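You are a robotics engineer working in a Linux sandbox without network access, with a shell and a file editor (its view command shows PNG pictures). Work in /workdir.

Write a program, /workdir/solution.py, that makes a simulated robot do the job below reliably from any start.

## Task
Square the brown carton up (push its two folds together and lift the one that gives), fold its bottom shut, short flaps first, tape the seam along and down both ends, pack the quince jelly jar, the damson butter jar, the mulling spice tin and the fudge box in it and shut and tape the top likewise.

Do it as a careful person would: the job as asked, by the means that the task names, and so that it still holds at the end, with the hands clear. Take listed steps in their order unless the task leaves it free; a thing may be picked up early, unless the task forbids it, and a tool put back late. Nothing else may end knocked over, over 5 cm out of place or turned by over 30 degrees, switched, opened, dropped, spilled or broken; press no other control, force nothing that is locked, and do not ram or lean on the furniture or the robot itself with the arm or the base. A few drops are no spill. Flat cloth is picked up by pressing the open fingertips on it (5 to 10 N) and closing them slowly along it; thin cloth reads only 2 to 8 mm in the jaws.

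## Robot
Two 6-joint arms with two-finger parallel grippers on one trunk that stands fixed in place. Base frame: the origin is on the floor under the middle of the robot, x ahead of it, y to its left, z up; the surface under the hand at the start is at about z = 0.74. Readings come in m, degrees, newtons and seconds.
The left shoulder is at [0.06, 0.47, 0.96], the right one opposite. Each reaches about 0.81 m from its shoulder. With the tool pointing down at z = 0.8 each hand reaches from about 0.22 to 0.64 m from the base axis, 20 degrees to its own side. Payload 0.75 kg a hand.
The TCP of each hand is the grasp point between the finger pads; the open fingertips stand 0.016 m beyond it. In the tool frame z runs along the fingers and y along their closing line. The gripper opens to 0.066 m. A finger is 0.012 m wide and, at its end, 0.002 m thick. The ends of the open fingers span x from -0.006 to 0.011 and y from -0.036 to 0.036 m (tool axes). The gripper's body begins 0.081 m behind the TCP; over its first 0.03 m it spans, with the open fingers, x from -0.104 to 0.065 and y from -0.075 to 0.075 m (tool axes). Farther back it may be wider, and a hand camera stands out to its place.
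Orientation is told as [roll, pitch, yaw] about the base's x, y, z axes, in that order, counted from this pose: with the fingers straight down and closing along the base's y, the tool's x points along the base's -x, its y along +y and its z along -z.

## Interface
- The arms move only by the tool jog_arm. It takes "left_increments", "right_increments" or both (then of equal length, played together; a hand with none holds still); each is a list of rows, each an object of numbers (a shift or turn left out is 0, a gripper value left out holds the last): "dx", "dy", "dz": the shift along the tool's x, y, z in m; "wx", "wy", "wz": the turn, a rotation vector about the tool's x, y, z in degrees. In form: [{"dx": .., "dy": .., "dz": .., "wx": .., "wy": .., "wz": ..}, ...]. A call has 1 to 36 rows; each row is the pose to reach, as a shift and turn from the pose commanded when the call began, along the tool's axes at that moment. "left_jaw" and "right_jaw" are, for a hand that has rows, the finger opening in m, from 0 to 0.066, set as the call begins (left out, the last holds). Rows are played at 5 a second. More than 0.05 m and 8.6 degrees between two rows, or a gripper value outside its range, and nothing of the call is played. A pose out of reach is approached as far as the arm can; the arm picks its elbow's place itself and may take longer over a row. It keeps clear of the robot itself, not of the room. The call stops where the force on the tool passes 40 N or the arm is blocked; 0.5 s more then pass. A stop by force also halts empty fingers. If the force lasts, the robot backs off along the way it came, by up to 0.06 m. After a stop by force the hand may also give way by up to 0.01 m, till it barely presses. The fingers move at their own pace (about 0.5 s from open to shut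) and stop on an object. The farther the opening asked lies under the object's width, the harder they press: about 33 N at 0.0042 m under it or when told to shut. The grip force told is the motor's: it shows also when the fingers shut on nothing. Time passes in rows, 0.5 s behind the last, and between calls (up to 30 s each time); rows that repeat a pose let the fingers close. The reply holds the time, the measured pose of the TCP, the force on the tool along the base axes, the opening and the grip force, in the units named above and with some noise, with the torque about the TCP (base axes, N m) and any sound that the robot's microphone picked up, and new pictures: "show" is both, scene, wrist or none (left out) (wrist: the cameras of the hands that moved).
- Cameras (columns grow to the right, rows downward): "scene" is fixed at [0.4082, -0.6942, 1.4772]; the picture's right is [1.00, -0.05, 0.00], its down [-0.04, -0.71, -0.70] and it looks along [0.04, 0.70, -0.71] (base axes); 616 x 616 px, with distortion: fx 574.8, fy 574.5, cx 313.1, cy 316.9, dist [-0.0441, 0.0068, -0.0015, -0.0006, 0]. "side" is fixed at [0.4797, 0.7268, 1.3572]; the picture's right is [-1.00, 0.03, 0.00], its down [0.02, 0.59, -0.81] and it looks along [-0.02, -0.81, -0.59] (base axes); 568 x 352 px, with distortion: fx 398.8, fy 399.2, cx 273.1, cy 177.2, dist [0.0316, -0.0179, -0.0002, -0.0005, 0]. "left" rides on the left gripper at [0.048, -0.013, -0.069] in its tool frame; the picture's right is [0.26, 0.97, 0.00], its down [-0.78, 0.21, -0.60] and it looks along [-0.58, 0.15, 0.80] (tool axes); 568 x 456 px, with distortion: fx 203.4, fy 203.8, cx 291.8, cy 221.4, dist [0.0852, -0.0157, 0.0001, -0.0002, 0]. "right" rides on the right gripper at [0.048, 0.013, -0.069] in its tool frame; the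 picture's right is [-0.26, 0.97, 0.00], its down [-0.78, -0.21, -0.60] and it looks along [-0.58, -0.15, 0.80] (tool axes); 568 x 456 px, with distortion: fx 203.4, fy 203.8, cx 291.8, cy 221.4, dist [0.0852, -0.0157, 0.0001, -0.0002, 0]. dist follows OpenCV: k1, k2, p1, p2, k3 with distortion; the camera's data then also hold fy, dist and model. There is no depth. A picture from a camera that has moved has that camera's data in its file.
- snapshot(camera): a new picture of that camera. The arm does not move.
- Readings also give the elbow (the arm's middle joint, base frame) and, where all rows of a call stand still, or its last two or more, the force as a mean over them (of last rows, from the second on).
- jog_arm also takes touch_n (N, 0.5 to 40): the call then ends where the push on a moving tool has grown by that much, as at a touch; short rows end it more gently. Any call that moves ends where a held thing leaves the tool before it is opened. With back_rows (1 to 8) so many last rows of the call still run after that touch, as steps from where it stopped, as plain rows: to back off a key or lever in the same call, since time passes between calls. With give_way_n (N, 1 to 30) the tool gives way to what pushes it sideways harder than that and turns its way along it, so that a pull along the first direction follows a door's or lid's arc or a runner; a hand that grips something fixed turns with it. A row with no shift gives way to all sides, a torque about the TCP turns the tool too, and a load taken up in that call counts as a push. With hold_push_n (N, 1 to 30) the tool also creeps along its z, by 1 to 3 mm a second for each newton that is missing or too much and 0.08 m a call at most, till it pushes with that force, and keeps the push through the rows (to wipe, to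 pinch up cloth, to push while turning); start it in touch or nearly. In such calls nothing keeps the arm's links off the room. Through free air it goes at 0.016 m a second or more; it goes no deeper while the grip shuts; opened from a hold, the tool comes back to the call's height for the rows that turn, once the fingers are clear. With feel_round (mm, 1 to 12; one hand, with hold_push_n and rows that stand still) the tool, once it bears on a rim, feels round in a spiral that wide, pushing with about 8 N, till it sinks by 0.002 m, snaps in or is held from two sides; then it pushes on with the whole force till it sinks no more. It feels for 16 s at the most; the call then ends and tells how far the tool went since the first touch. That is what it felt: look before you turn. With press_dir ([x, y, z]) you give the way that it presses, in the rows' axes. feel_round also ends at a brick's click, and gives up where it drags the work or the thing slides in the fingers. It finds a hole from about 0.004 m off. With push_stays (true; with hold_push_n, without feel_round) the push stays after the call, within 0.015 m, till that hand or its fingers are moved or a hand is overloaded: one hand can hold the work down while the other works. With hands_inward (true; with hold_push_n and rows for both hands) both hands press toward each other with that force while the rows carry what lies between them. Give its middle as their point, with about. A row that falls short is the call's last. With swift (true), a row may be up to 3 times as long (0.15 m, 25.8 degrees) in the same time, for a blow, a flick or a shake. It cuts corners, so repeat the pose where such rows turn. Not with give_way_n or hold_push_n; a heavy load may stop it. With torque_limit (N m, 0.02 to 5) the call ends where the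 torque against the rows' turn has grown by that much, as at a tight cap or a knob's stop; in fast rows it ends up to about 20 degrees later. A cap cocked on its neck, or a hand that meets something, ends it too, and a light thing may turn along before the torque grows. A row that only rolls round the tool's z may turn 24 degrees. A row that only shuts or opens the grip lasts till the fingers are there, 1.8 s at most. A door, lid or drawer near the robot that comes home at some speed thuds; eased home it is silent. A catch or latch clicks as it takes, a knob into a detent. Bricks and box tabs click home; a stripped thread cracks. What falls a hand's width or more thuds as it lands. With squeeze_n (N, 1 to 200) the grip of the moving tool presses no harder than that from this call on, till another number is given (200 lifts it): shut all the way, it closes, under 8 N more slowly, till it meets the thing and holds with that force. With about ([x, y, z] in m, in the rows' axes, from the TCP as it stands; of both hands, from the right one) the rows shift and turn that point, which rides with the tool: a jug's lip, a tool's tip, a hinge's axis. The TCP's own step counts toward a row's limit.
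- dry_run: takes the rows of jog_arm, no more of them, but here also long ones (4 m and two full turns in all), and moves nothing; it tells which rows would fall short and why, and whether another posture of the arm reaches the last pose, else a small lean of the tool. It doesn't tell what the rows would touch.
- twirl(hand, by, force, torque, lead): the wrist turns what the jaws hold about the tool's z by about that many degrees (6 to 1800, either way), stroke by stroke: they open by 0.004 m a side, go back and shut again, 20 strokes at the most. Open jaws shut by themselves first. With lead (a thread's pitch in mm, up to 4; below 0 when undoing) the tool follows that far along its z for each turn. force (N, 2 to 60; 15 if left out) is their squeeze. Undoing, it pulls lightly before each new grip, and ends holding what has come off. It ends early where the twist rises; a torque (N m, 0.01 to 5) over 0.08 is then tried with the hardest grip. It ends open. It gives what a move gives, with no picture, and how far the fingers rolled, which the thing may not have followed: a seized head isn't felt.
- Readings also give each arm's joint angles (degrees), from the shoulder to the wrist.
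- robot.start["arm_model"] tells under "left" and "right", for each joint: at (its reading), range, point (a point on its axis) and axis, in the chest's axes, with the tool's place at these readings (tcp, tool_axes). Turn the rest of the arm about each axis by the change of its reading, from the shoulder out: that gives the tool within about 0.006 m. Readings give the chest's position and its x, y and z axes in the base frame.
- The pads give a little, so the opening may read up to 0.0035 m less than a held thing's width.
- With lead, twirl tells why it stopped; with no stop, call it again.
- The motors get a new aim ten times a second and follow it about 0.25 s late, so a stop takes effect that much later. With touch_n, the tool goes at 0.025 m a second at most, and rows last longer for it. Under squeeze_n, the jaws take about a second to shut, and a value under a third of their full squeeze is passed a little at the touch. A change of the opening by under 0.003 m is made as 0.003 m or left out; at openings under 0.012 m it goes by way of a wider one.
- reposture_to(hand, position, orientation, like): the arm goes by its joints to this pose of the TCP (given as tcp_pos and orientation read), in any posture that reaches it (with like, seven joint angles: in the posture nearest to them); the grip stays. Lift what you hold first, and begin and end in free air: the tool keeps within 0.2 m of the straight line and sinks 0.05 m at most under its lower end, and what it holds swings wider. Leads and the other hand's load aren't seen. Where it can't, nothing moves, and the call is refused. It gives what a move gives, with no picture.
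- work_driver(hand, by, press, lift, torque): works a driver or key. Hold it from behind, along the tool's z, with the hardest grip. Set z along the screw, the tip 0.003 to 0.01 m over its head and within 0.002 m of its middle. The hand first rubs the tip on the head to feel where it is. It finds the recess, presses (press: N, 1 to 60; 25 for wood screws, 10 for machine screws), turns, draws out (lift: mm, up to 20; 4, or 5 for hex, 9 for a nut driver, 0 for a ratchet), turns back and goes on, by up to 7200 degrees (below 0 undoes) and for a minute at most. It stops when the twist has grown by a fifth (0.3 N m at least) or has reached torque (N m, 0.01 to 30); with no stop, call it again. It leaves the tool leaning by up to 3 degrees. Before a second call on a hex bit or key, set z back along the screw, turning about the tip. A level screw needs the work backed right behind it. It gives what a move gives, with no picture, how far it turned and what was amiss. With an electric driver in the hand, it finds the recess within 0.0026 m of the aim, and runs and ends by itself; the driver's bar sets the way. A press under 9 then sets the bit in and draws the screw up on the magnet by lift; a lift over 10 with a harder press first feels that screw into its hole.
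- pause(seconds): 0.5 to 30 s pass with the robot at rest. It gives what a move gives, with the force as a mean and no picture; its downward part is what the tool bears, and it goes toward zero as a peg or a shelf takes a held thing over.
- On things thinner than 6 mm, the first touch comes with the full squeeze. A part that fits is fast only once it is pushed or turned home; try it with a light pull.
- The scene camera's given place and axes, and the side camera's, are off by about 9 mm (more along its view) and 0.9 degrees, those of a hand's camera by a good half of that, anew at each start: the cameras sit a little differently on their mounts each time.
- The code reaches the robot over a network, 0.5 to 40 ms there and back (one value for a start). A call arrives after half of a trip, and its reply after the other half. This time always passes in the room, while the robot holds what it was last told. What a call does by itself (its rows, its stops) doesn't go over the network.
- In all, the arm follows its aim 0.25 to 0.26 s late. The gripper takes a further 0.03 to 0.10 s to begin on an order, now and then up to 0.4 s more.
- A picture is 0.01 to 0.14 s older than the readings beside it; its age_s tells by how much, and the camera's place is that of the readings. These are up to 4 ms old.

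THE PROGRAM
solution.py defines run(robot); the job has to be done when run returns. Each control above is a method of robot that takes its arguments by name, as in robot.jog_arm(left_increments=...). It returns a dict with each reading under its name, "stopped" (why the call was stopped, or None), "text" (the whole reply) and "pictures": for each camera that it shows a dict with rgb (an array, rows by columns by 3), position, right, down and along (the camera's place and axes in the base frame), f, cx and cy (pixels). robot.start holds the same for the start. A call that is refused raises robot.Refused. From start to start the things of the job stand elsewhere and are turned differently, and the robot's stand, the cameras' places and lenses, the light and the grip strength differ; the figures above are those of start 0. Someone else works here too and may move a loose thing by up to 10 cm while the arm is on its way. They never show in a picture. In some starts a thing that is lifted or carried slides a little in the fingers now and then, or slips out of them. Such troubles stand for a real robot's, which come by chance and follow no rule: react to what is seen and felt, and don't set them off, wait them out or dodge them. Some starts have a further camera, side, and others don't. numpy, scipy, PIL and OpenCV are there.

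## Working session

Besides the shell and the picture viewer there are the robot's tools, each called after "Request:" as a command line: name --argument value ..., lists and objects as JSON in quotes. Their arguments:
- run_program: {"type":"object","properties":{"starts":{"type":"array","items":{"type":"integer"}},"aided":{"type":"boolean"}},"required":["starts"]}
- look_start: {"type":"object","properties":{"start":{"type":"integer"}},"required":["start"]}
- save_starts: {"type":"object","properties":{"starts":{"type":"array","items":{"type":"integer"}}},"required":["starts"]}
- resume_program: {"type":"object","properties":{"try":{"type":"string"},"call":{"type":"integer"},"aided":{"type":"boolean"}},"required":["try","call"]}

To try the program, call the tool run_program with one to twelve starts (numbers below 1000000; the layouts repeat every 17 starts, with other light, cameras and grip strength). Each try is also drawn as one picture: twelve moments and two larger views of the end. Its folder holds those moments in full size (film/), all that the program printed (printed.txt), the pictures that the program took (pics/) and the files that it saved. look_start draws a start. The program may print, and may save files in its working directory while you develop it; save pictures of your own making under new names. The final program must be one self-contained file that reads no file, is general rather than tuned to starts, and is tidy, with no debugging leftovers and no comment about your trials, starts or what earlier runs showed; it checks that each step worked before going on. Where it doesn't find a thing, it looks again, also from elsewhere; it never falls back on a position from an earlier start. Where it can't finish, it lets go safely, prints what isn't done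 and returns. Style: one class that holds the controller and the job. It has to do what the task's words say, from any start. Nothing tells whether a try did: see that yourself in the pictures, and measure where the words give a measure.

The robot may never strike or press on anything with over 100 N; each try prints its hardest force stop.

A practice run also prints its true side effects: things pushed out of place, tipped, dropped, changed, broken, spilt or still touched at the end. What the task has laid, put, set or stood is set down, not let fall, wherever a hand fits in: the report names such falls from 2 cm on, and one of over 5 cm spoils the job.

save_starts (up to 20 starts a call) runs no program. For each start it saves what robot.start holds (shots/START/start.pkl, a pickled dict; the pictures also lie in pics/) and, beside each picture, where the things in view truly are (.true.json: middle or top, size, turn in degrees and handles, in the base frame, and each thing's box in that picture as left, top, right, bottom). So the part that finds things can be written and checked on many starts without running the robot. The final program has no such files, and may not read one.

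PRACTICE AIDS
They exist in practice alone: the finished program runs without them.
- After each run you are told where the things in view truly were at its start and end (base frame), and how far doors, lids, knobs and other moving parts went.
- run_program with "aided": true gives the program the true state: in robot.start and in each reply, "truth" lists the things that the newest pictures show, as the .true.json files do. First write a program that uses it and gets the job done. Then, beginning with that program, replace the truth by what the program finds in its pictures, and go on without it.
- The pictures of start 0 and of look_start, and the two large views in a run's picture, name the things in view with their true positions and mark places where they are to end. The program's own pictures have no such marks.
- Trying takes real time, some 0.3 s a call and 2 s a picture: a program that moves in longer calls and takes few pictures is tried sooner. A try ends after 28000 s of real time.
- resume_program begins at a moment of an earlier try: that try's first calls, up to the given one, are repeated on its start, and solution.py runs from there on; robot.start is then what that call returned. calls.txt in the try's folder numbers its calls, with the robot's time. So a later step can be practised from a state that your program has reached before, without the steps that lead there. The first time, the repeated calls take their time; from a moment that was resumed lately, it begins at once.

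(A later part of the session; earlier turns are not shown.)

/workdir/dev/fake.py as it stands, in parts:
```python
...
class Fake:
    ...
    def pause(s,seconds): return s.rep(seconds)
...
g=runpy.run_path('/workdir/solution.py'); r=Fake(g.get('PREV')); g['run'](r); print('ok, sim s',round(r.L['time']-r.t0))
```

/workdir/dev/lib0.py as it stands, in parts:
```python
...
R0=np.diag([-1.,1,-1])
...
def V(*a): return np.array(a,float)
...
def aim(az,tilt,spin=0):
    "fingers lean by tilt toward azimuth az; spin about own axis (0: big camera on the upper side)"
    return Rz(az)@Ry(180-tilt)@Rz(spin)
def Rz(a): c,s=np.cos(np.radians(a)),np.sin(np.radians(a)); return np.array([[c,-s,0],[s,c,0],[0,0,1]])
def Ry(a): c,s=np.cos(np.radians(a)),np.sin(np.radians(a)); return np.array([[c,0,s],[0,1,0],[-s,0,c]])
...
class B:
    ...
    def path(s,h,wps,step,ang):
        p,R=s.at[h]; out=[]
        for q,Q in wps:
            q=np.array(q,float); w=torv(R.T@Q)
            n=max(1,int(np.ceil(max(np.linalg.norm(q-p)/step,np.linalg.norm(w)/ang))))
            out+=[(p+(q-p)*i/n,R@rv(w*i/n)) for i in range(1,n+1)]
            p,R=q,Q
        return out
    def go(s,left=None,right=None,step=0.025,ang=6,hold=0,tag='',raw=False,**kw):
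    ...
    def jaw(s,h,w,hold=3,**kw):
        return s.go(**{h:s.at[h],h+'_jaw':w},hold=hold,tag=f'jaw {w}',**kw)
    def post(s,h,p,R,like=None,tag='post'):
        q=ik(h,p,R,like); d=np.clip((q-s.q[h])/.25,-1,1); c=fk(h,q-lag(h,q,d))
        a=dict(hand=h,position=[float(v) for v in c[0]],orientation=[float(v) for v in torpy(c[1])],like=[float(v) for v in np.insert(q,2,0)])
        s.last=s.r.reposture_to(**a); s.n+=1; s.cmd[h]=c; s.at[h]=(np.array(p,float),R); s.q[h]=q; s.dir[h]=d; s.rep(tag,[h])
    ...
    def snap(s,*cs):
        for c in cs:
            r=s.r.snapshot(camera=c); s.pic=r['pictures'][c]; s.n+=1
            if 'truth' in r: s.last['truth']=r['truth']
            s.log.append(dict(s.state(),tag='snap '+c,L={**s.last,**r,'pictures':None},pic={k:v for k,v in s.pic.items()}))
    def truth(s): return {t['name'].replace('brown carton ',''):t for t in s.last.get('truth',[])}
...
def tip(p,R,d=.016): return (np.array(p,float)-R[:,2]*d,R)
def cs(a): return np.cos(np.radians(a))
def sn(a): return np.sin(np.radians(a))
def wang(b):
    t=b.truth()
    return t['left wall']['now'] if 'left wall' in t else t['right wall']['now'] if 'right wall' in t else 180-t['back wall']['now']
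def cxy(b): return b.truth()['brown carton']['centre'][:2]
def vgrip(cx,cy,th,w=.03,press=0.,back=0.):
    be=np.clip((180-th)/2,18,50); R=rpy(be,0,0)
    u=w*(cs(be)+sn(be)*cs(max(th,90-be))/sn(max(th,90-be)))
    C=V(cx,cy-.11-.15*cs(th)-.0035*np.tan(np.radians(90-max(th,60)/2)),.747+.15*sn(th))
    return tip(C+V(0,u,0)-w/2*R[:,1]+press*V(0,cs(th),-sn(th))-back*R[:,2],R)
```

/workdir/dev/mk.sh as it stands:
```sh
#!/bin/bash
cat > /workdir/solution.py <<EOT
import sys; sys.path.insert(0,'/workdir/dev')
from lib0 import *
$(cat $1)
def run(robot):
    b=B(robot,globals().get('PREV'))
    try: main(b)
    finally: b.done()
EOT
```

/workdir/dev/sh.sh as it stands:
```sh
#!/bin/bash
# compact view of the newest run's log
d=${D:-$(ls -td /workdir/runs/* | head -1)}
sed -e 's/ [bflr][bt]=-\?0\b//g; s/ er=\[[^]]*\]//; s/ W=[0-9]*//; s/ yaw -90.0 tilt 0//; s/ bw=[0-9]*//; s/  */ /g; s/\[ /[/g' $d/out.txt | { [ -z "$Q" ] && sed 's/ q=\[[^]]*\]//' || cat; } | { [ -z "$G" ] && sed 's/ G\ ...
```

View /tmp/m.png

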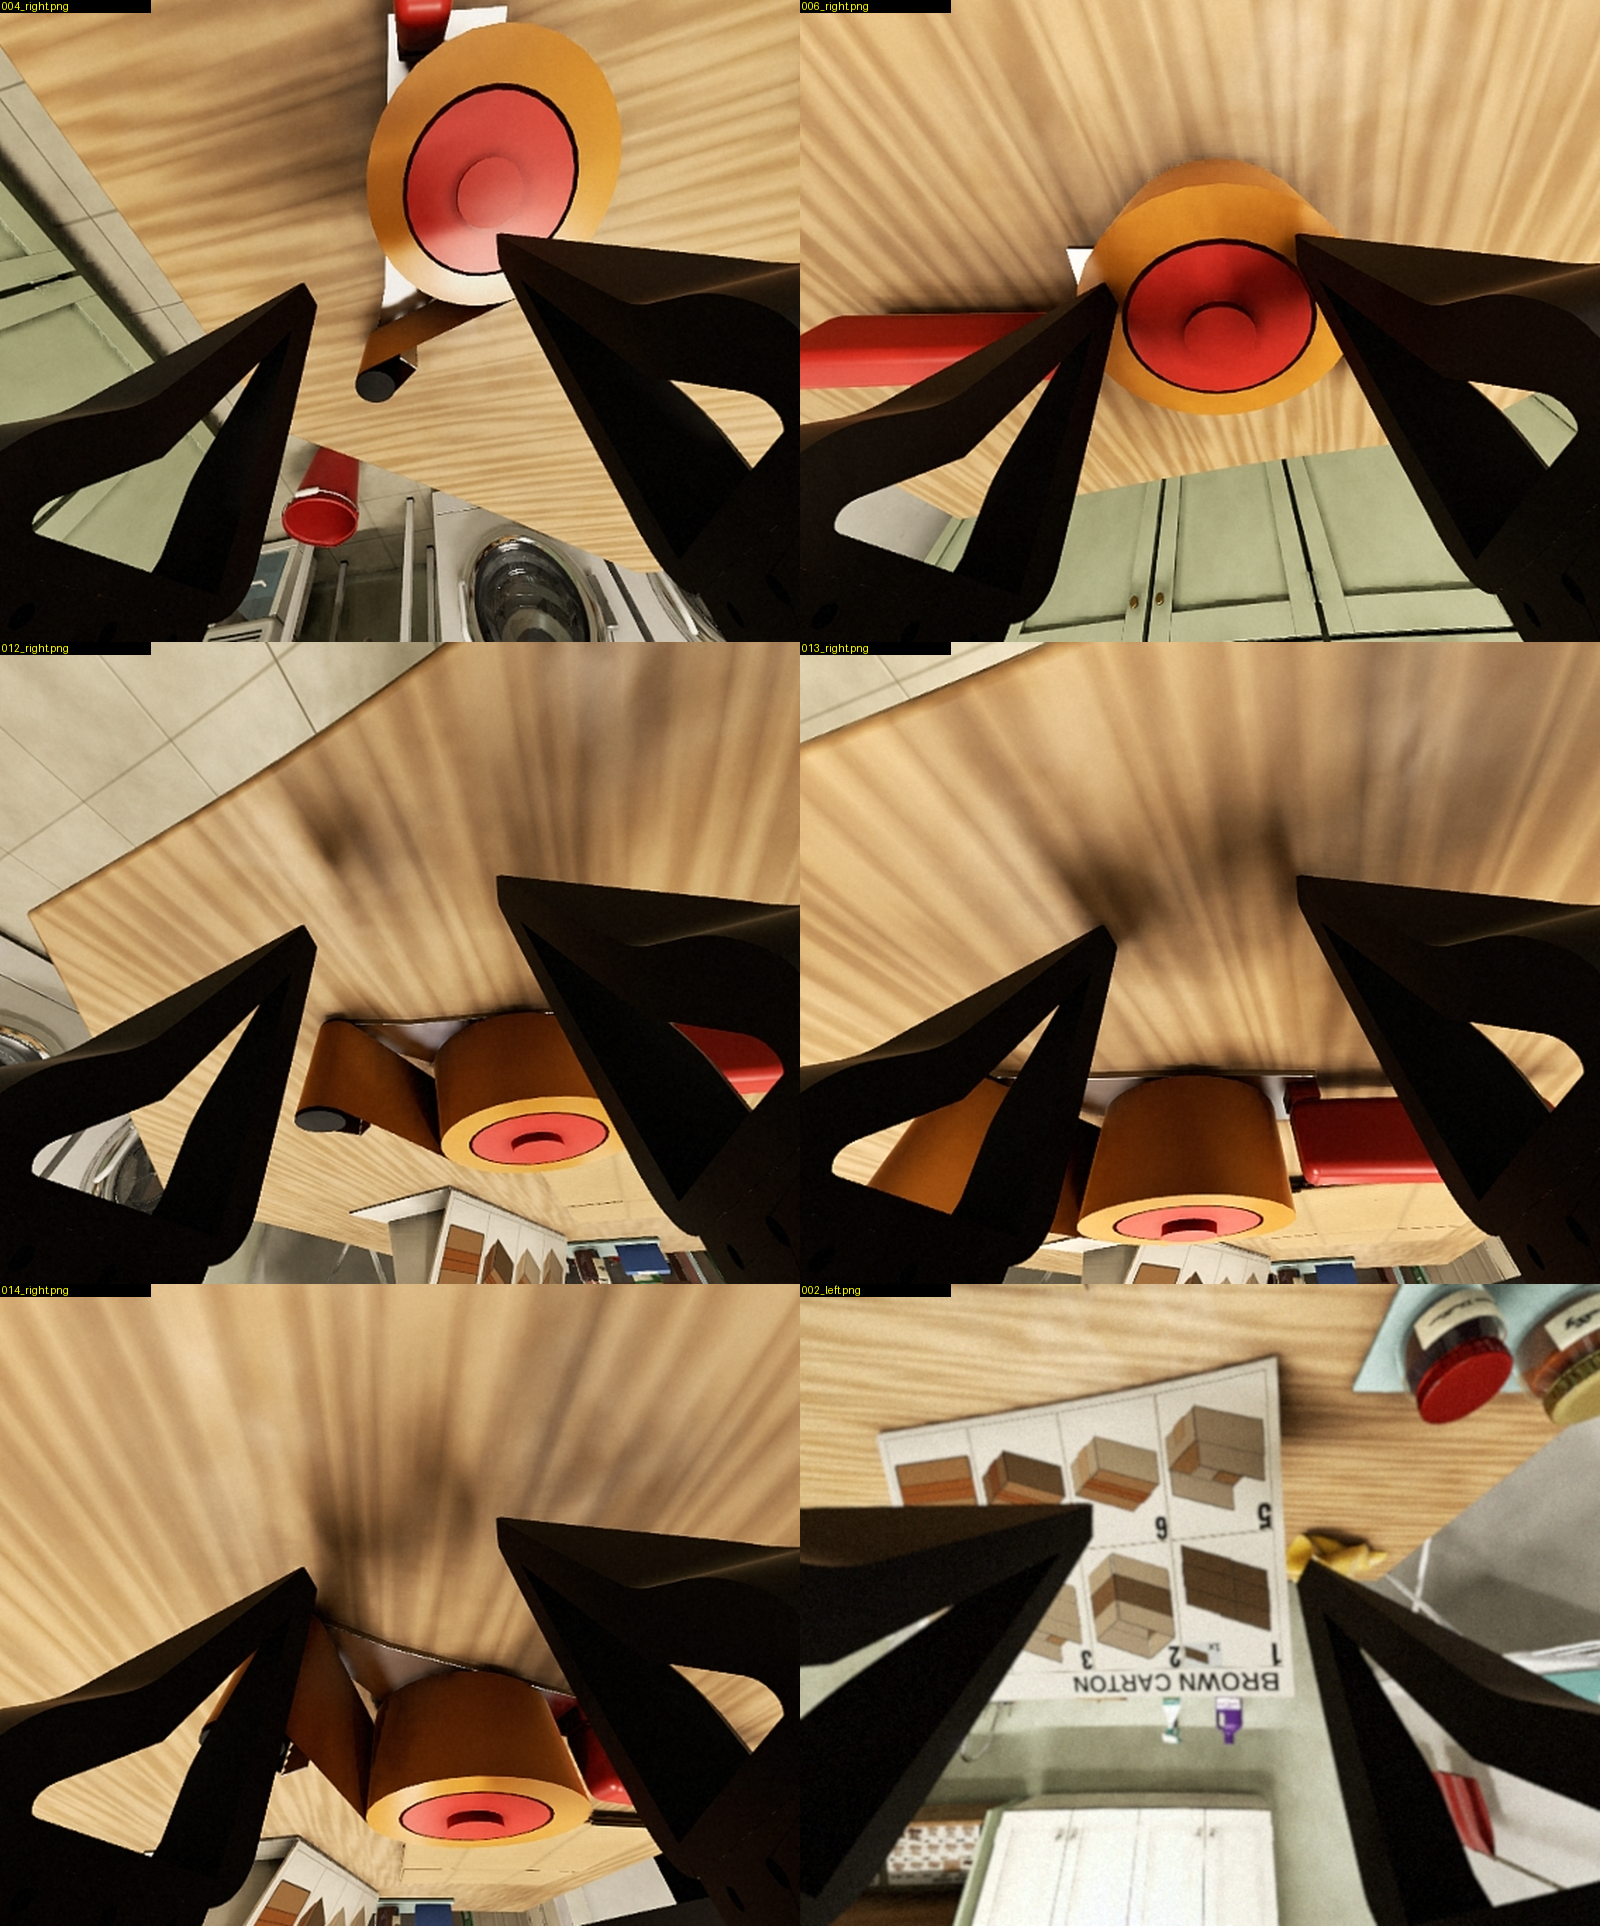

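```bash
cd /workdir; cat runs/003_start0/pics/004_right.json 2>/dev/null || ls runs/003_start0/pics/ runs/003_start0; python3 - <<'EOF'
import pickle
lg=pickle.load(open('/workdir/runs/003_start0/log.pkl','rb'))
for e in lg:
    L=e.get('L',e) if isinstance(e,dict) else e
    print(type(e), list(e.keys())[:12] if isinstance(e,dict) else None); break
s=pickle.load(open('/workdir/shots/0/start.pkl','rb'))
print({k:v for k,v in s['pictures']['right'].items() if k!='rgb'})
EOF
```

```text
{"position": [0.5636, -0.6041, 0.9311], "right": [0.2521, 0.9675, -0.0179], "down": [0.8702, -0.2186, 0.4416], "along": [0.4234, -0.1269, -0.897], "f": 203.4, "cx": 291.8, "cy": 221.4, "fy": 203.8, "dist": [0.0852, -0.0157, 0.0001, -0.0002, 0], "model": "radial", "age_s": 0.023}<class 'tuple'> None
{'position': array([ 0.2929, -0.0826,  1.0399]), 'right': array([ 0.2541,  0.967 , -0.0138]), 'down': array([ 0.781 , -0.1968,  0.5927]), 'along': array([ 0.5704, -0.1614, -0.8053]), 'f': 203.4, 'cx': 291.8, 'cy': 221.4, 'fy': 203.8, 'dist': array([ 0.0852, -0.0157,  0.0001, -0.0002,  0.    ]), 'model': 'radial', 'age_s': 0.021}
```

```bash
cd /workdir/dev; cat > cam.py <<'EOF'
import numpy as np, json, cv2
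from PIL import Image, ImageDraw
class Cam:
    def __init__(s,d,rgb=None):
        s.p=np.array(d['position'],float); M=np.array([d['right'],d['down'],d['along']],float)
        u,_,vt=np.linalg.svd(M); s.M=u@vt
        s.K=np.array([[d['f'],0,d['cx']],[0,d.get('fy',d['f']),d['cy']],[0,0,1.]]); s.D=np.array(d.get('dist',[0]*5),float)
        s.rgb=d.get('rgb') if rgb is None else rgb
    @staticmethod
    def load(f): return Cam(json.load(open(f[:-4]+'.json')),np.array(Image.open(f).convert('RGB')))
    def px(s,P):
        P=np.asarray(P,float); q=(P-s.p)@s.M.T; z=np.where(q[...,2]>1e-3,q[...,2],np.nan); x=q[...,0]/z; y=q[...,1]/z
        r=x*x+y*y; r=np.where(r<4.5,r,np.nan); k1,k2,p1,p2,k3=s.D; g=1+k1*r+k2*r*r+k3*r**3
        return np.stack([s.K[0,0]*(x*g+2*p1*x*y+p2*(r+2*x*x))+s.K[0,2],s.K[1,1]*(y*g+p1*(r+2*y*y)+2*p2*x*y)+s.K[1,2]],-1)
    def ray(s,uv):
        n=cv2.undistortPointsIter(np.asarray(uv,float).reshape(-1,1,2),s.K,s.D,None,None,(3,30,1e-7)).reshape(-1,2)
        return np.c_[n,np.ones(len(n))]@s.M
    def on(s,uv,z):
        d=s.ray(uv); return s.p+d*((z-s.p[2])/d[:,2])[:,None]
    def plan(s,o,a,b,na,nb,res):
        "picture of the plane o+i*a+j*b; columns along a, rows along b"
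        I,J=np.meshgrid(np.arange(na),np.arange(nb)); P=np.asarray(o)+I[...,None]*res*np.asarray(a)+J[...,None]*res*np.asarray(b)
        m=np.nan_to_num(s.px(P),nan=-9).astype(np.float32); return cv2.remap(s.rgb,m[...,0],m[...,1],cv2.INTER_CUBIC)
EOF
python3 - <<'EOF'
import sys; sys.path.insert(0,'/workdir/dev')
from cam import *
c=Cam.load('/workdir/runs/003_start0/pics/004_right.png')
a=np.radians(-13); u=np.array([np.cos(a),np.sin(a),0]); v=np.array([-np.sin(a),np.cos(a),0])
out=[]
for z in (.794,.742):
    o=np.array([.543,-.572,z])-.06*u+.08*v
    im=Image.fromarray(c.plan(o,u,-v,1000,640,.00025)); d=ImageDraw.Draw(im)
    for i in range(0,1000,80): d.line((i,0,i,640),fill=(0,0,255)); d.text((i+2,2),f'{-60+i//4}',fill=(0,0,255))
    for j in range(0,640,80): d.line((0,j,1000,j),fill=(0,0,255)); d.text((2,j+12),f'{80-j//4}',fill=(0,0,255))
    out.append(np.array(im))
Image.fromarray(np.vstack(out)).save('/tmp/m.png')
EOF
```

```text
(no output)
```

View /tmp/m.png

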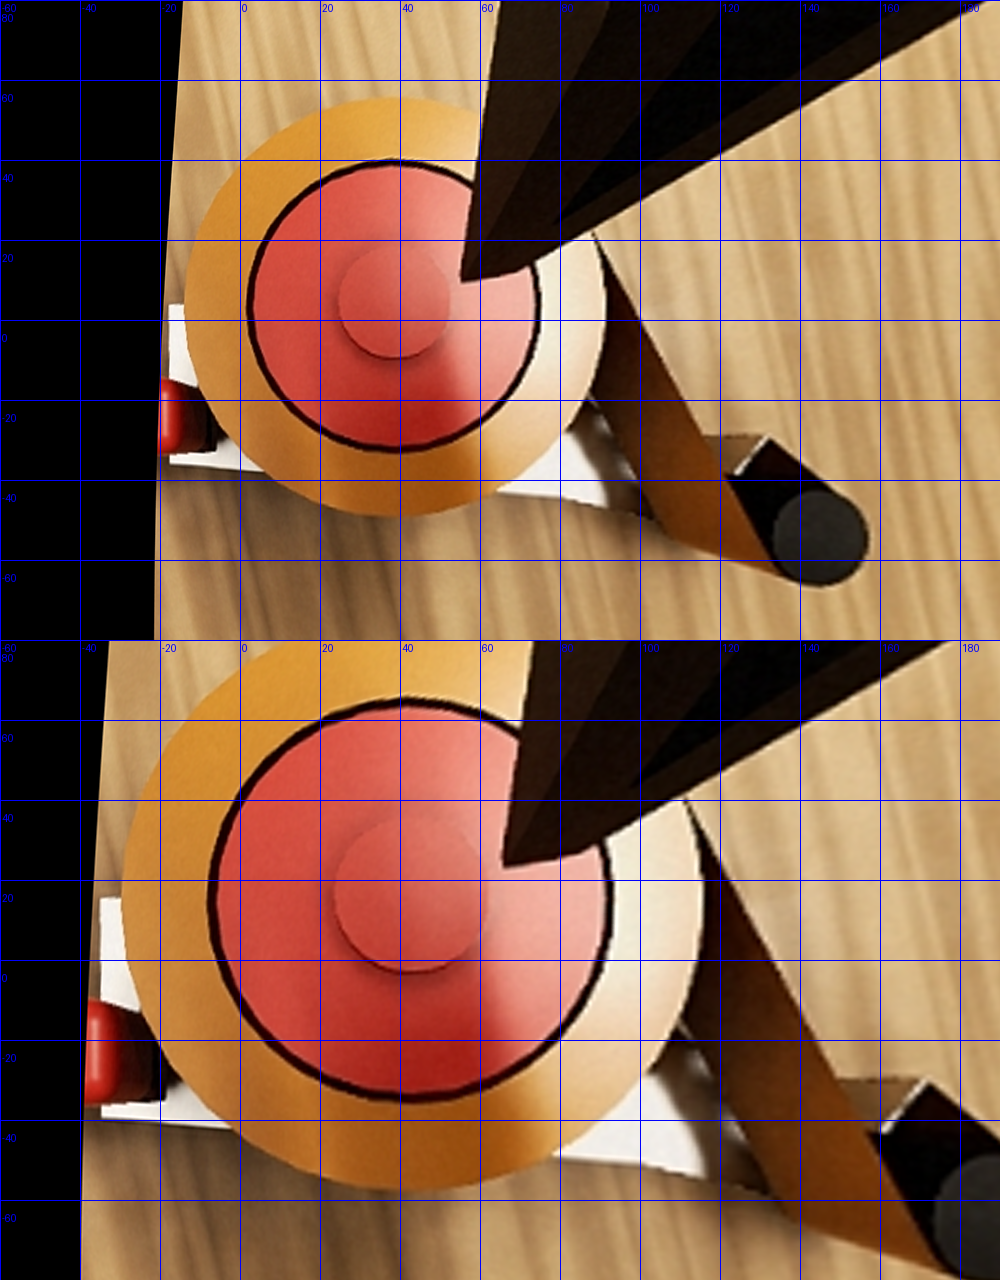

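```bash
cd /workdir/dev; cat > e11.py <<'EOF'
PREV=('014_start1',16)
def main(b):
    fake='Fake' in str(b.r)
    cx,cy=.421,-.134; RR=aim(90,22); zl=.7448
    Rr=lambda a,c: tip((cx,cy-.116-(.153-c)*cs(a),.7475+(.153-c)*sn(a)),RR)
    b.go(left=tip((cx,cy+.116,zl+.003),aim(-90,50)),tag='lean')
    b.go(right=[Rr(a,.008) for a in range(60,95,4)],step=.012,tag='90')
    b.go(right=(b.at['right'][0]+V(0,-.13,0),RR),tag='release'); b.pause(1)
    for top in (90,120,150):
        cx,cy=cxy(b); th=wang(b) if not fake else 40
        if th>75: th0=th
        b.go(right=[vgrip(cx,cy,th,back=.05),vgrip(cx,cy,th,back=.008)],left=[tip((cx,cy+.14,.77),aim(-90,50)),tip((cx,cy+.117,zl+.003),aim(-90,50))],right_jaw=.03,tag='regrip')
        b.go(right=[vgrip(cx,cy,a,press=.0) for a in np.arange(th+4,80,4)]+[vgrip(cx,cy,84,press=.007)],tag='84')
        if top==90: b.snap('side')
        b.go(left=[tip((cx,cy+.16,.85),aim(-90,50)),tip((cx-.07,cy+.3,.98),aim(-70,30))],tag='left away')
        b.go(right=[vgrip(cx,cy,a,press=.007) for a in np.arange(87,top+1,3)],tag=f'top {top}')
        if top==150: b.snap('side')
        b.go(right=[vgrip(cx,cy,a,press=.0) for a in np.arange(top,90,-5)]+[vgrip(cx,cy,90,back=.06)],tag='release'); b.pause(1)
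EOF
./mk.sh e11.py; python3 fake.py 1
```

```text
ok, sim s 54
```

Request:
resume_program --try "014_start1" --call 16 --aided true

```text
start 1: the program ran to its end; ended at 75 s after 24 calls; force stops 0; side effects: none; picture: runs/015_start1/film.png
truly, at the start (base frame, m): brown carton middle [0.42, -0.14, 0.742], turned -90.0 degrees; quince jelly jar middle [0.458, 0.311, 0.784], turned -84.0 degrees; brown carton inside top [0.375, -0.14, 0.818], turned -90.0 degrees; damson butter jar middle [0.459, 0.221, 0.784], turned -84.0 degrees; mulling spice tin middle [0.358, 0.31, 0.773], turned -98.0 degrees; fudge box middle [0.359, 0.22, 0.766], turned -87.0 degrees; brown carton left bottom flap middle [0.335, -0.105, 0.748], turned to 0.0 degrees (shut 90.0, open 0.0); brown carton front bottom flap middle [0.331, -0.14, 0.742], turned to 0.0 degrees (shut 90.0, open 0.0); preserves board middle [0.409, 0.265, 0.744], turned -90.0 degrees; brown carton left wall middle [0.42, -0.105, 0.748], turned to 2.0 degrees (shut 90.0, open 0.0); brown carton back bottom flap middle [0.331, -0.29, 0.751], turned to 0.0 degrees (shut 90.0, open 0.0); brown carton right bottom flap middle [0.335, -0.325, 0.744], turned to -0.0 degrees (shut 90.0, open 0.0); brown carton back wall middle [0.42, -0.29, 0.751], turned to 178.0 degrees (shut 90.0, open 0.0); brown carton left top flap middle [0.505, -0.105, 0.748], turned to 0.0 degrees (shut 90.0, open 0.0); brown carton front top flap middle [0.509, -0.14, 0.742], turned to 0.0 degrees (shut 90.0, open 0.0); brown carton right wall middle [0.42, -0.325, 0.744], turned to 2.0 degrees (shut 90.0, open 0.0)
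truly, at the end (base frame, m): brown carton middle [0.43, -0.029, 0.742], turned -91.0 degrees; quince jelly jar middle [0.458, 0.311, 0.784], turned -84.0 degrees; brown carton inside top [0.386, -0.028, 0.818], turned -91.0 degrees; damson butter jar middle [0.459, 0.221, 0.784], turned -84.0 degrees; mulling spice tin middle [0.358, 0.31, 0.773], turned -98.0 degrees; fudge box middle [0.359, 0.22, 0.766], turned -87.0 degrees; brown carton right wall middle [0.428, -0.161, 0.815], turned to 73.6 degrees (shut 90.0, open 0.0); brown carton back wall middle [0.43, -0.071, 0.889], turned to 106.4 degrees (shut 90.0, open 0.0); brown carton right bottom flap middle [0.343, -0.16, 0.815], turned to -0.0 degrees (shut 90.0, open 0.0); brown carton right top flap middle [0.513, -0.163, 0.815], turned to -0.0 degrees (shut 90.0, open 0.0); brown carton back bottom flap middle [0.341, -0.069, 0.889], turned to 0.0 degrees (shut 90.0, open 0.0); brown carton back top flap middle [0.518, -0.072, 0.889], turned to 0.0 degrees (shut 90.0, open 0.0); preserves board middle [0.409, 0.265, 0.744], turned -90.0 degrees; brown carton left bottom flap middle [0.347, 0.063, 0.816], turned to 0.0 degrees (shut 90.0, open 0.0); brown carton left wall middle [0.431, 0.062, 0.816], turned to 73.6 degrees (shut 90.0, open 0.0); brown carton front bottom flap middle [0.341, -0.027, 0.742], turned to 0.8 degrees (shut 90.0, open 0.0)
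truly, parts that move: brown carton left bottom flap turns from 90 (shut) to 0 (open) degrees: 0 at the start, 0 to 0 on the way, 0 at the end; brown carton front bottom flap turns from 90 (shut) to 0 (open) degrees: 0 at the start, 0 to 0.8 on the way, 0.8 at the end; brown carton left wall turns from 90 (shut) to 0 (open) degrees: 2 at the start, 2 to 118.9 on the way, 73.6 at the end; brown carton back bottom flap turns from 90 (shut) to 0 (open) degrees: 0 at the start, 0 to 0 on the way, 0 at the end; brown carton right bottom flap turns from 90 (shut) to 0 (open) degrees: -0 at the start, -0 to -0 on the way, -0 at the end; brown carton back wall turns from 90 (shut) to 0 (open) degrees: 178 at the start, 61.1 to 178 on the way, 106.4 at the end; brown carton left top flap turns from 90 (shut) to 0 (open) degrees: 0 at the start, 0 to 0 on the way, 0 at the end; brown carton front top flap turns from 90 (shut) to 0 (open) degrees: 0 at the start, 0 to 0.2 on the way, 0.2 at the end
```

```bash
cd /workdir; C=220 dev/sh.sh; python3 dev/mont.py n=2
```

```text
[17] lean t=21.3 C[0.419, -0.132, 0.747] yaw -90.0 tilt 2 lw=52 rw=52  | l p=[0.424 -0.003 0.758] e=[3 3 0] F=[5 -2 1] w=0.0401 g=0
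[18] 90 t=23.8 C[0.418, -0.132, 0.746] yaw -90.0 tilt 2 lw=91 rw=91  | r p=[0.423 -0.254 0.911] e=[2 -3 3] F=[-11 -7 4] w=0.0398 g=0
[19] release t=25.5 C[0.421, -0.137, 0.742] yaw -89.0 tilt 0 fb=1 lw=31 rw=31  | r p=[0.422 -0.38 0.907] e=[1 1 0] F=[12 2 -4] w=0.0401 g=0
[20] pause t=27.0 C[0.421, -0.137, 0.742] yaw -89.0 tilt 0 fb=1 lw=31 rw=31 
[21] regrip t=31.2 C[0.421, -0.137, 0.742] yaw -89.0 tilt 0 lw=31 rw=31  | l p=[0.423 -0.008 0.759] e=[2 -1 1] F=[-9 9 7] w=0.0401 g=0 | r p=[0.423 -0.364 0.83 ] e=[2 -1 1] F=[4 -1 5] w=0.03 g=0
[22] 84 t=34.3 C[0.425, -0.134, 0.742] yaw -89.0 tilt 0 lw=82 rw=82  | r p=[0.425 -0.268 0.9 ] e=[4 -2 11] F=[-7 -7 10] w=0.0288 g=11
[24] left away t=37.6 C[0.425, -0.134, 0.742] yaw -89.0 tilt 0 fb=1 lw=83 rw=83  | l p=[0.35 0.17 0.992] e=[1 0 -2] F=[11 -8 0] w=0.0401 g=0
[25] top 90 t=38.6 C[0.425, -0.134, 0.742] yaw -89.0 tilt 0 fb=1 lw=89 rw=89  | r p=[0.425 -0.252 0.902] e=[4 0 11] F=[-4 -6 4] w=0.0293 g=12
[26] release t=40.2 C[0.423, -0.056, 0.742] lw=34 rw=34  | r p=[0.421 -0.293 0.938] e=[0 0 -2] F=[-1 2 -9] w=0.0305 g=0
[27] pause t=41.7 C[0.423, -0.056, 0.742] lw=34 rw=34 
[28] regrip t=44.6 C[0.423, -0.056, 0.742] lw=34 rw=34  | l p=[0.424 0.074 0.76 ] e=[1 1 2] F=[-10 8 7] w=0.0401 g=0 | r p=[0.423 -0.279 0.833] e=[0 -1 -1] F=[-7 -2 5] w=0.0305 g=0
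[29] 84 t=48.1 C[0.429, -0.053, 0.742] lw=84 rw=84  | r p=[0.429 -0.185 0.899] e=[6 0 10] F=[-9 -6 11] w=0.0305 g=3
[30] left away t=51.4 C[0.429, -0.053, 0.742] fb=1 lw=85 rw=85  | l p=[0.351 0.251 0.992] e=[1 0 -2] F=[13 -6 1] w=0.0401 g=0
[31] top 120 t=54.3 C[0.429, -0.053, 0.742] fb=1 lw=119 rw=119  | r p=[0.427 -0.099 0.886] e=[4 1 9] F=[-10 -7 5] w=0.0307 g=4
[32] release t=56.6 C[0.428, -0.046, 0.742] fb=1 lw=57 rw=57  | r p=[0.423 -0.212 0.938] e=[0 0 -2] F=[13 6 -4] w=0.0295 g=0
[33] pause t=58.1 C[0.428, -0.046, 0.742] fb=1 lw=56 rw=56 
[34] regrip t=61.3 C[0.428, -0.045, 0.742] fb=1 lw=55 rw=55  | l p=[0.429 0.084 0.759] e=[1 1 1] F=[-10 8 7] w=0.0401 g=0 | r p=[0.428 -0.24 0.874] e=[0 -1 -1] F=[-9 -3 4] w=0.0295 g=0
[35] 84 t=63.0 C[0.43, -0.044, 0.742] lw=84 rw=84  | r p=[0.431 -0.175 0.898] e=[3 -1 10] F=[-10 -8 12] w=0.0317 g=9
[36] left away t=66.4 C[0.43, -0.044, 0.742] fb=1 lw=84 rw=84  | l p=[0.357 0.262 0.99 ] e=[2 0 -4] F=[13 -6 0] w=0.0401 g=0 | > the left wrist leant on something, up to 5 N
[37] top 150 t=69.2 stopped in row 9 (right hand): the held thing left the tool; the commanded pose is now the measured one C[0.43, -0.044, 0.742] fb=1 lw=111 rw=111  | r p=[0.431 -0.11 0.893] e=[3 -70 64] F=[-5 -1 1] w=
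[39] release t=73.3 C[0.43, -0.029, 0.742] yaw -91.0 tilt 0 fb=1 lw=74 rw=74  | r p=[0.43 -0.201 0.947] e=[2 2 7] F=[13 6 -3] w=0.03 g=0
[40] pause t=74.9 C[0.43, -0.029, 0.742] yaw -91.0 tilt 0 fb=1 lw=74 rw=74 
2
```

```bash
cd /workdir/dev; cat >> lib0.py <<'EOF'
ROLLER=V(.1415,-.050,0)
class Gun:
    def __init__(s,gu=-.048,gz=-.006,lean=0):
        s.g=V(gu,-.0165,gz); s.Rg=Ry(-lean)@R0
    def lying(s,c,yaw,dz=0): G=Rz(yaw); return (V(*c)+G@s.g+V(0,0,dz),G@s.Rg)
    def at(s,p,az,lam):
        d=V(cs(az),sn(az),0); z=V(0,0,1); u=-z*cs(lam)-d*sn(lam); v=-d*cs(lam)+z*sn(lam)
        G=np.stack([u,v,np.cross(u,v)],1); return (np.asarray(p)+G@(s.g-ROLLER),G@s.Rg)
EOF
cat > e12.py <<'EOF'
def main(b):
    fake='Fake' in str(b.r)
    cx,cy=cxy(b); g=Gun(); c,yaw=(.427,-.459,.769),17
    b.post('right',*g.lying(c,yaw,.13)); b.snap('right')
    t=b.truth().get('red tape gun')
    if t: c,yaw=t['centre'],t['yaw']
    b.post('left',*tip((cx,cy+.01,.82),aim(-85,40)))
    b.go(right=[g.lying(c,yaw,.06),g.lying(c,yaw)],left=[tip((cx,cy+.01,.77),aim(-85,40)),tip((cx,cy+.01,.745),aim(-85,40))],right_jaw=.045,step=.015,show='wrist')
    b.jaw('right',0.)
    b.go(right=g.lying(c,yaw,.2),tag='lift',show='wrist')
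    y=cy-.11; z=.7525+.012; P=lambda x,dz,l: g.at((x,y,z+dz),180,l)
    b.go(right=[g.at((.5,-.3,.95),180,45),P(.46,.06,15)],tag='carry',show='both')
    b.snap('left')
    b.go(right=P(.46,.015,15),tag='near'); b.snap('left')
    for dz in (.005,-.003,-.01): b.go(right=P(.46,dz,15),tag='down')
    b.snap('left')
    b.go(right=P(.42,-.008,15),step=.006,tag='roll'); b.snap('left')
    b.go(right=P(.37,-.008,15),step=.006,tag='roll'); b.snap('left')
    b.go(right=P(.35,.03,15),step=.006,tag='lift'); b.snap('left')
    b.go(right=P(.33,.06,15),step=.006,tag='lift'); b.snap('left')
    b.go(right=P(.33,.06,-40),step=.012,tag='tilt'); b.snap('left')
    b.go(right=P(.33,.07,-65),step=.012,tag='tilt'); b.snap('left')
    b.go(right=P(.36,.04,-20),step=.012,tag='slack'); b.snap('left')
    b.go(right=P(.30,.15,0),step=.012,tag='pull'); b.snap('left','scene')
EOF
./mk.sh e12.py; python3 fake.py 4 && grep -A1 -e carry -e tilt\ t -e pull /tmp/fk/out.txt | grep ' r p' | cut -c1-150
```

```text
ok, sim s 40
   r p=[ 0.446 -0.142  1.022] e=[3 2 6] er=[ 0.3 -0.7 -0.2] F=[0 0 1] w=0.066 g=0 q=[ 18  23 106 102  76  33]
   r p=[ 0.48  -0.144  0.955] e=[3 0 7] er=[ 0.4 -0.9  0.2] F=[0 0 1] w=0.066 g=0 q=[ 17  37  98 102  79  83]
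   r p=[ 0.519 -0.144  0.892] e=[3 0 8] er=[ 0.4 -1.   0.2] F=[0 0 1] w=0.066 g=0 q=[ 15  50  86 101  80 107]
   r p=[ 0.33  -0.145  1.113] e=[-4 -1  9] er=[ 0.4 -1.5  0. ] F=[0 0 1] w=0.066 g=0 q=[ 25  -4 124 104  69  56]
```

Request:
run_program --starts '[4]' --aided true

```text
start 4: the program ran to its end; ended at 39 s after 31 calls; force stops 0; side effects: gift carton left is still touched; gift gun is still touched; picture: runs/016_start4/film.png
truly, at the start (base frame, m): brown carton middle [0.37, -0.04, 0.742], turned -90.0 degrees; quince jelly jar middle [0.446, 0.358, 0.784], turned -79.0 degrees; brown carton inside top [0.325, -0.04, 0.818], turned -90.0 degrees; damson butter jar middle [0.453, 0.268, 0.784], turned -79.0 degrees; mulling spice tin middle [0.347, 0.35, 0.773], turned -93.0 degrees; fudge box middle [0.354, 0.26, 0.766], turned -82.0 degrees; brown carton left wall middle [0.37, -0.005, 0.748], turned to 2.0 degrees (shut 90.0, open 0.0); brown carton left bottom flap middle [0.285, -0.005, 0.748], turned to 0.0 degrees (shut 90.0, open 0.0); brown carton front bottom flap middle [0.281, -0.04, 0.742], turned to 0.0 degrees (shut 90.0, open 0.0); brown carton left top flap middle [0.455, -0.005, 0.748], turned to 0.0 degrees (shut 90.0, open 0.0); brown carton front top flap middle [0.459, -0.04, 0.742], turned to 0.0 degrees (shut 90.0, open 0.0); brown carton back wall middle [0.37, -0.19, 0.751], turned to 178.0 degrees (shut 90.0, open 0.0); brown carton back bottom flap middle [0.281, -0.19, 0.751], turned to 0.0 degrees (shut 90.0, open 0.0); brown carton back top flap middle [0.459, -0.19, 0.751], turned to 0.0 degrees (shut 90.0, open 0.0); preserves board middle [0.4, 0.309, 0.744], turned -85.0 degrees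; carton leaflet middle [0.696, -0.008, 0.873], turned -107.0 degrees
truly, at the end (base frame, m): brown carton middle [0.378, -0.048, 0.742], turned -91.0 degrees; quince jelly jar middle [0.446, 0.358, 0.784], turned -79.0 degrees; brown carton inside top [0.333, -0.047, 0.818], turned -91.0 degrees; damson butter jar middle [0.453, 0.268, 0.784], turned -79.0 degrees; mulling spice tin middle [0.347, 0.35, 0.773], turned -93.0 degrees; fudge box middle [0.354, 0.26, 0.766], turned -82.0 degrees; brown carton left wall middle [0.378, -0.013, 0.748], turned to 2.0 degrees (shut 90.0, open 0.0); red tape gun middle [0.331, -0.122, 1.031], turned 99.0 degrees; brown carton left bottom flap middle [0.293, -0.012, 0.748], turned to 0.3 degrees (shut 90.0, open 0.0); brown carton front bottom flap middle [0.289, -0.047, 0.742], turned to 0.0 degrees (shut 90.0, open 0.0); brown carton left top flap middle [0.463, -0.014, 0.748], turned to 0.0 degrees (shut 90.0, open 0.0); brown carton front top flap middle [0.466, -0.049, 0.742], turned to 0.0 degrees (shut 90.0, open 0.0); brown carton back wall middle [0.376, -0.198, 0.751], turned to 178.0 degrees (shut 90.0, open 0.0); brown carton back bottom flap middle [0.287, -0.197, 0.751], turned to 0.0 degrees (shut 90.0, open 0.0); brown carton back top flap middle [0.465, -0.199, 0.751], turned to 0.4 degrees (shut 90.0, open 0.0); carton leaflet middle [0.696, -0.008, 0.873], turned -107.0 degrees
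truly, parts that move: brown carton left wall turns from 90 (shut) to 0 (open) degrees: 2 at the start, 2 to 2 on the way, 2 at the end; brown carton left bottom flap turns from 90 (shut) to 0 (open) degrees: 0 at the start, 0 to 0.3 on the way, 0.3 at the end; brown carton front bottom flap turns from 90 (shut) to 0 (open) degrees: 0 at the start, 0 to 0 on the way, 0 at the end; brown carton left top flap turns from 90 (shut) to 0 (open) degrees: 0 at the start, 0 to 0 on the way, 0 at the end; brown carton front top flap turns from 90 (shut) to 0 (open) degrees: 0 at the start, 0 to 0 on the way, 0 at the end; brown carton back wall turns from 90 (shut) to 0 (open) degrees: 178 at the start, 178 to 178 on the way, 178 at the end; brown carton back bottom flap turns from 90 (shut) to 0 (open) degrees: 0 at the start, 0 to 0 on the way, 0 at the end; brown carton back top flap turns from 90 (shut) to 0 (open) degrees: 0 at the start, 0 to 0.4 on the way, 0.4 at the end
```

```bash
cd /workdir; G=1 C=260 dev/sh.sh; python3 dev/mont.py n=3 w=560
```

```text
[1] post t=2.1 C[0.37, -0.04, 0.742] lw=2 G[0.427, -0.459, 0.769] yaw 17.0 tilt 0  | r p=[0.387 -0.488 0.892] e=[1 0 -1] F=[16 -1 -1] w=0.066 g=0
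[3] post t=4.2 C[0.37, -0.04, 0.742] lw=2 rw=2 G[0.427, -0.459, 0.769] yaw 17.0 tilt 0  | l p=[0.369 -0.02 0.835] e=[0 0 2] F=[1 0 5] w=0.066 g=0
[4] t=6.5 C[0.375, -0.046, 0.742] lw=2 G[0.427, -0.459, 0.769] yaw 17.0 tilt 0  | l p=[0.371 -0.026 0.771] e=[2 -6 14] F=[-10 13 15] w=0.0653 g=0 | r p=[0.389 -0.489 0.764] e=[3 -1 1] F=[4 0 5] w=0.0451 g=0
[5] jaw 0.0 t=8.0 C[0.375, -0.046, 0.742] lw=2 G[0.427, -0.457, 0.769] yaw 17.0 tilt 0  | r p=[0.389 -0.489 0.763] e=[3 -1 0] F=[0 1 7] w=0.0225 g=24
[6] lift t=10.3 C[0.376, -0.047, 0.742] lw=2 rw=2 G[0.421, -0.467, 0.926] yaw 14.0 tilt 40  | r p=[0.385 -0.491 0.955] e=[-1 -3 -8] F=[0 -1 -13] w=0.0219 g=22
[7] carry t=16.1 C[0.376, -0.047, 0.742] lw=2 G[0.445, -0.106, 0.951] yaw 76.0 tilt 121  | r p=[0.442 -0.145 1.01 ] e=[-2 -1 -7] F=[-14 -6 -1] w=0.0219 g=22
[9] near t=17.0 C[0.376, -0.047, 0.742] lw=2 G[0.453, -0.11, 0.938] yaw 79.0 tilt 123  | r p=[0.451 -0.152 0.994] e=[8 -8 23] F=[5 -11 20] w=0.0223 g=24
[11] down t=17.8 C[0.376, -0.047, 0.742] lw=2 G[0.454, -0.111, 0.935] yaw 80.0 tilt 124  | r p=[0.453 -0.154 0.991] e=[10 -10 30] F=[-2 -16 26] w=0.0223 g=24
[12] down t=18.5 C[0.376, -0.047, 0.742] lw=2 G[0.456, -0.113, 0.933] yaw 80.0 tilt 125  | r p=[0.456 -0.156 0.988] e=[12 -13 35] F=[-3 -17 29] w=0.0228 g=24
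[13] down t=19.2 C[0.376, -0.047, 0.742] lw=2 G[0.458, -0.114, 0.931] yaw 82.0 tilt 126  | r p=[0.458 -0.158 0.984] e=[15 -14 38] F=[-11 -23 31] w=0.0235 g=24
[15] roll t=21.1 C[0.377, -0.046, 0.742] lw=2 G[0.424, -0.12, 0.927] yaw 62.0 tilt 123  | r p=[0.419 -0.156 0.972] e=[15 -12 24] F=[12 -10 6] w=0.0232 g=24
[17] roll t=23.5 C[0.377, -0.047, 0.742] yaw -91.0 tilt 0 lw=2 G[0.363, -0.112, 0.899] yaw 68.0 tilt 122  | r p=[0.361 -0.147 0.946] e=[8 -3 -3] F=[16 4 -13] w=0.023 g=24
[19] lift t=25.6 C[0.377, -0.047, 0.742] yaw -91.0 tilt 0 lw=2 G[0.334, -0.119, 0.923] yaw 68.0 tilt 110  | r p=[0.335 -0.144 0.978] e=[1 0 -9] F=[13 4 -14] w=0.0219 g=24
[21] lift t=27.5 C[0.377, -0.047, 0.742] yaw -91.0 tilt 0 lw=2 G[0.314, -0.12, 0.952] yaw 66.0 tilt 109  | r p=[0.314 -0.143 1.008] e=[0 1 -9] F=[13 4 -13] w=0.0219 g=24
[23] tilt t=31.1 C[0.377, -0.048, 0.742] yaw -91.0 tilt 0 lw=2 G[0.435, -0.122, 0.881] yaw 155.0 tilt 103  | r p=[0.476 -0.145 0.943] e=[-2 -1 -5] F=[-14 -4 1] w=0.0219 g=24
[25] tilt t=33.2 C[0.377, -0.048, 0.742] yaw -91.0 tilt 0 lw=2 G[0.457, -0.122, 0.831] yaw 161.0 tilt 94  | r p=[0.515 -0.145 0.881] e=[-1 -1 -3] F=[-16 -4 6] w=0.0219 g=24
[27] slack t=35.5 C[0.378, -0.048, 0.742] yaw -91.0 tilt 0 lw=2 G[0.431, -0.12, 0.895] yaw 141.0 tilt 107  | r p=[0.456 -0.144 0.961] e=[0 1 -10] F=[16 5 -14] w=0.0219 g=24
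[29] pull t=39.3 C[0.378, -0.048, 0.742] yaw -91.0 tilt 0 lw=2 G[0.331, -0.122, 1.031] yaw 99.0 tilt 108  | r p=[0.336 -0.144 1.096] e=[2 0 -8] F=[15 4 -7] w=0.0219 g=24
18
```

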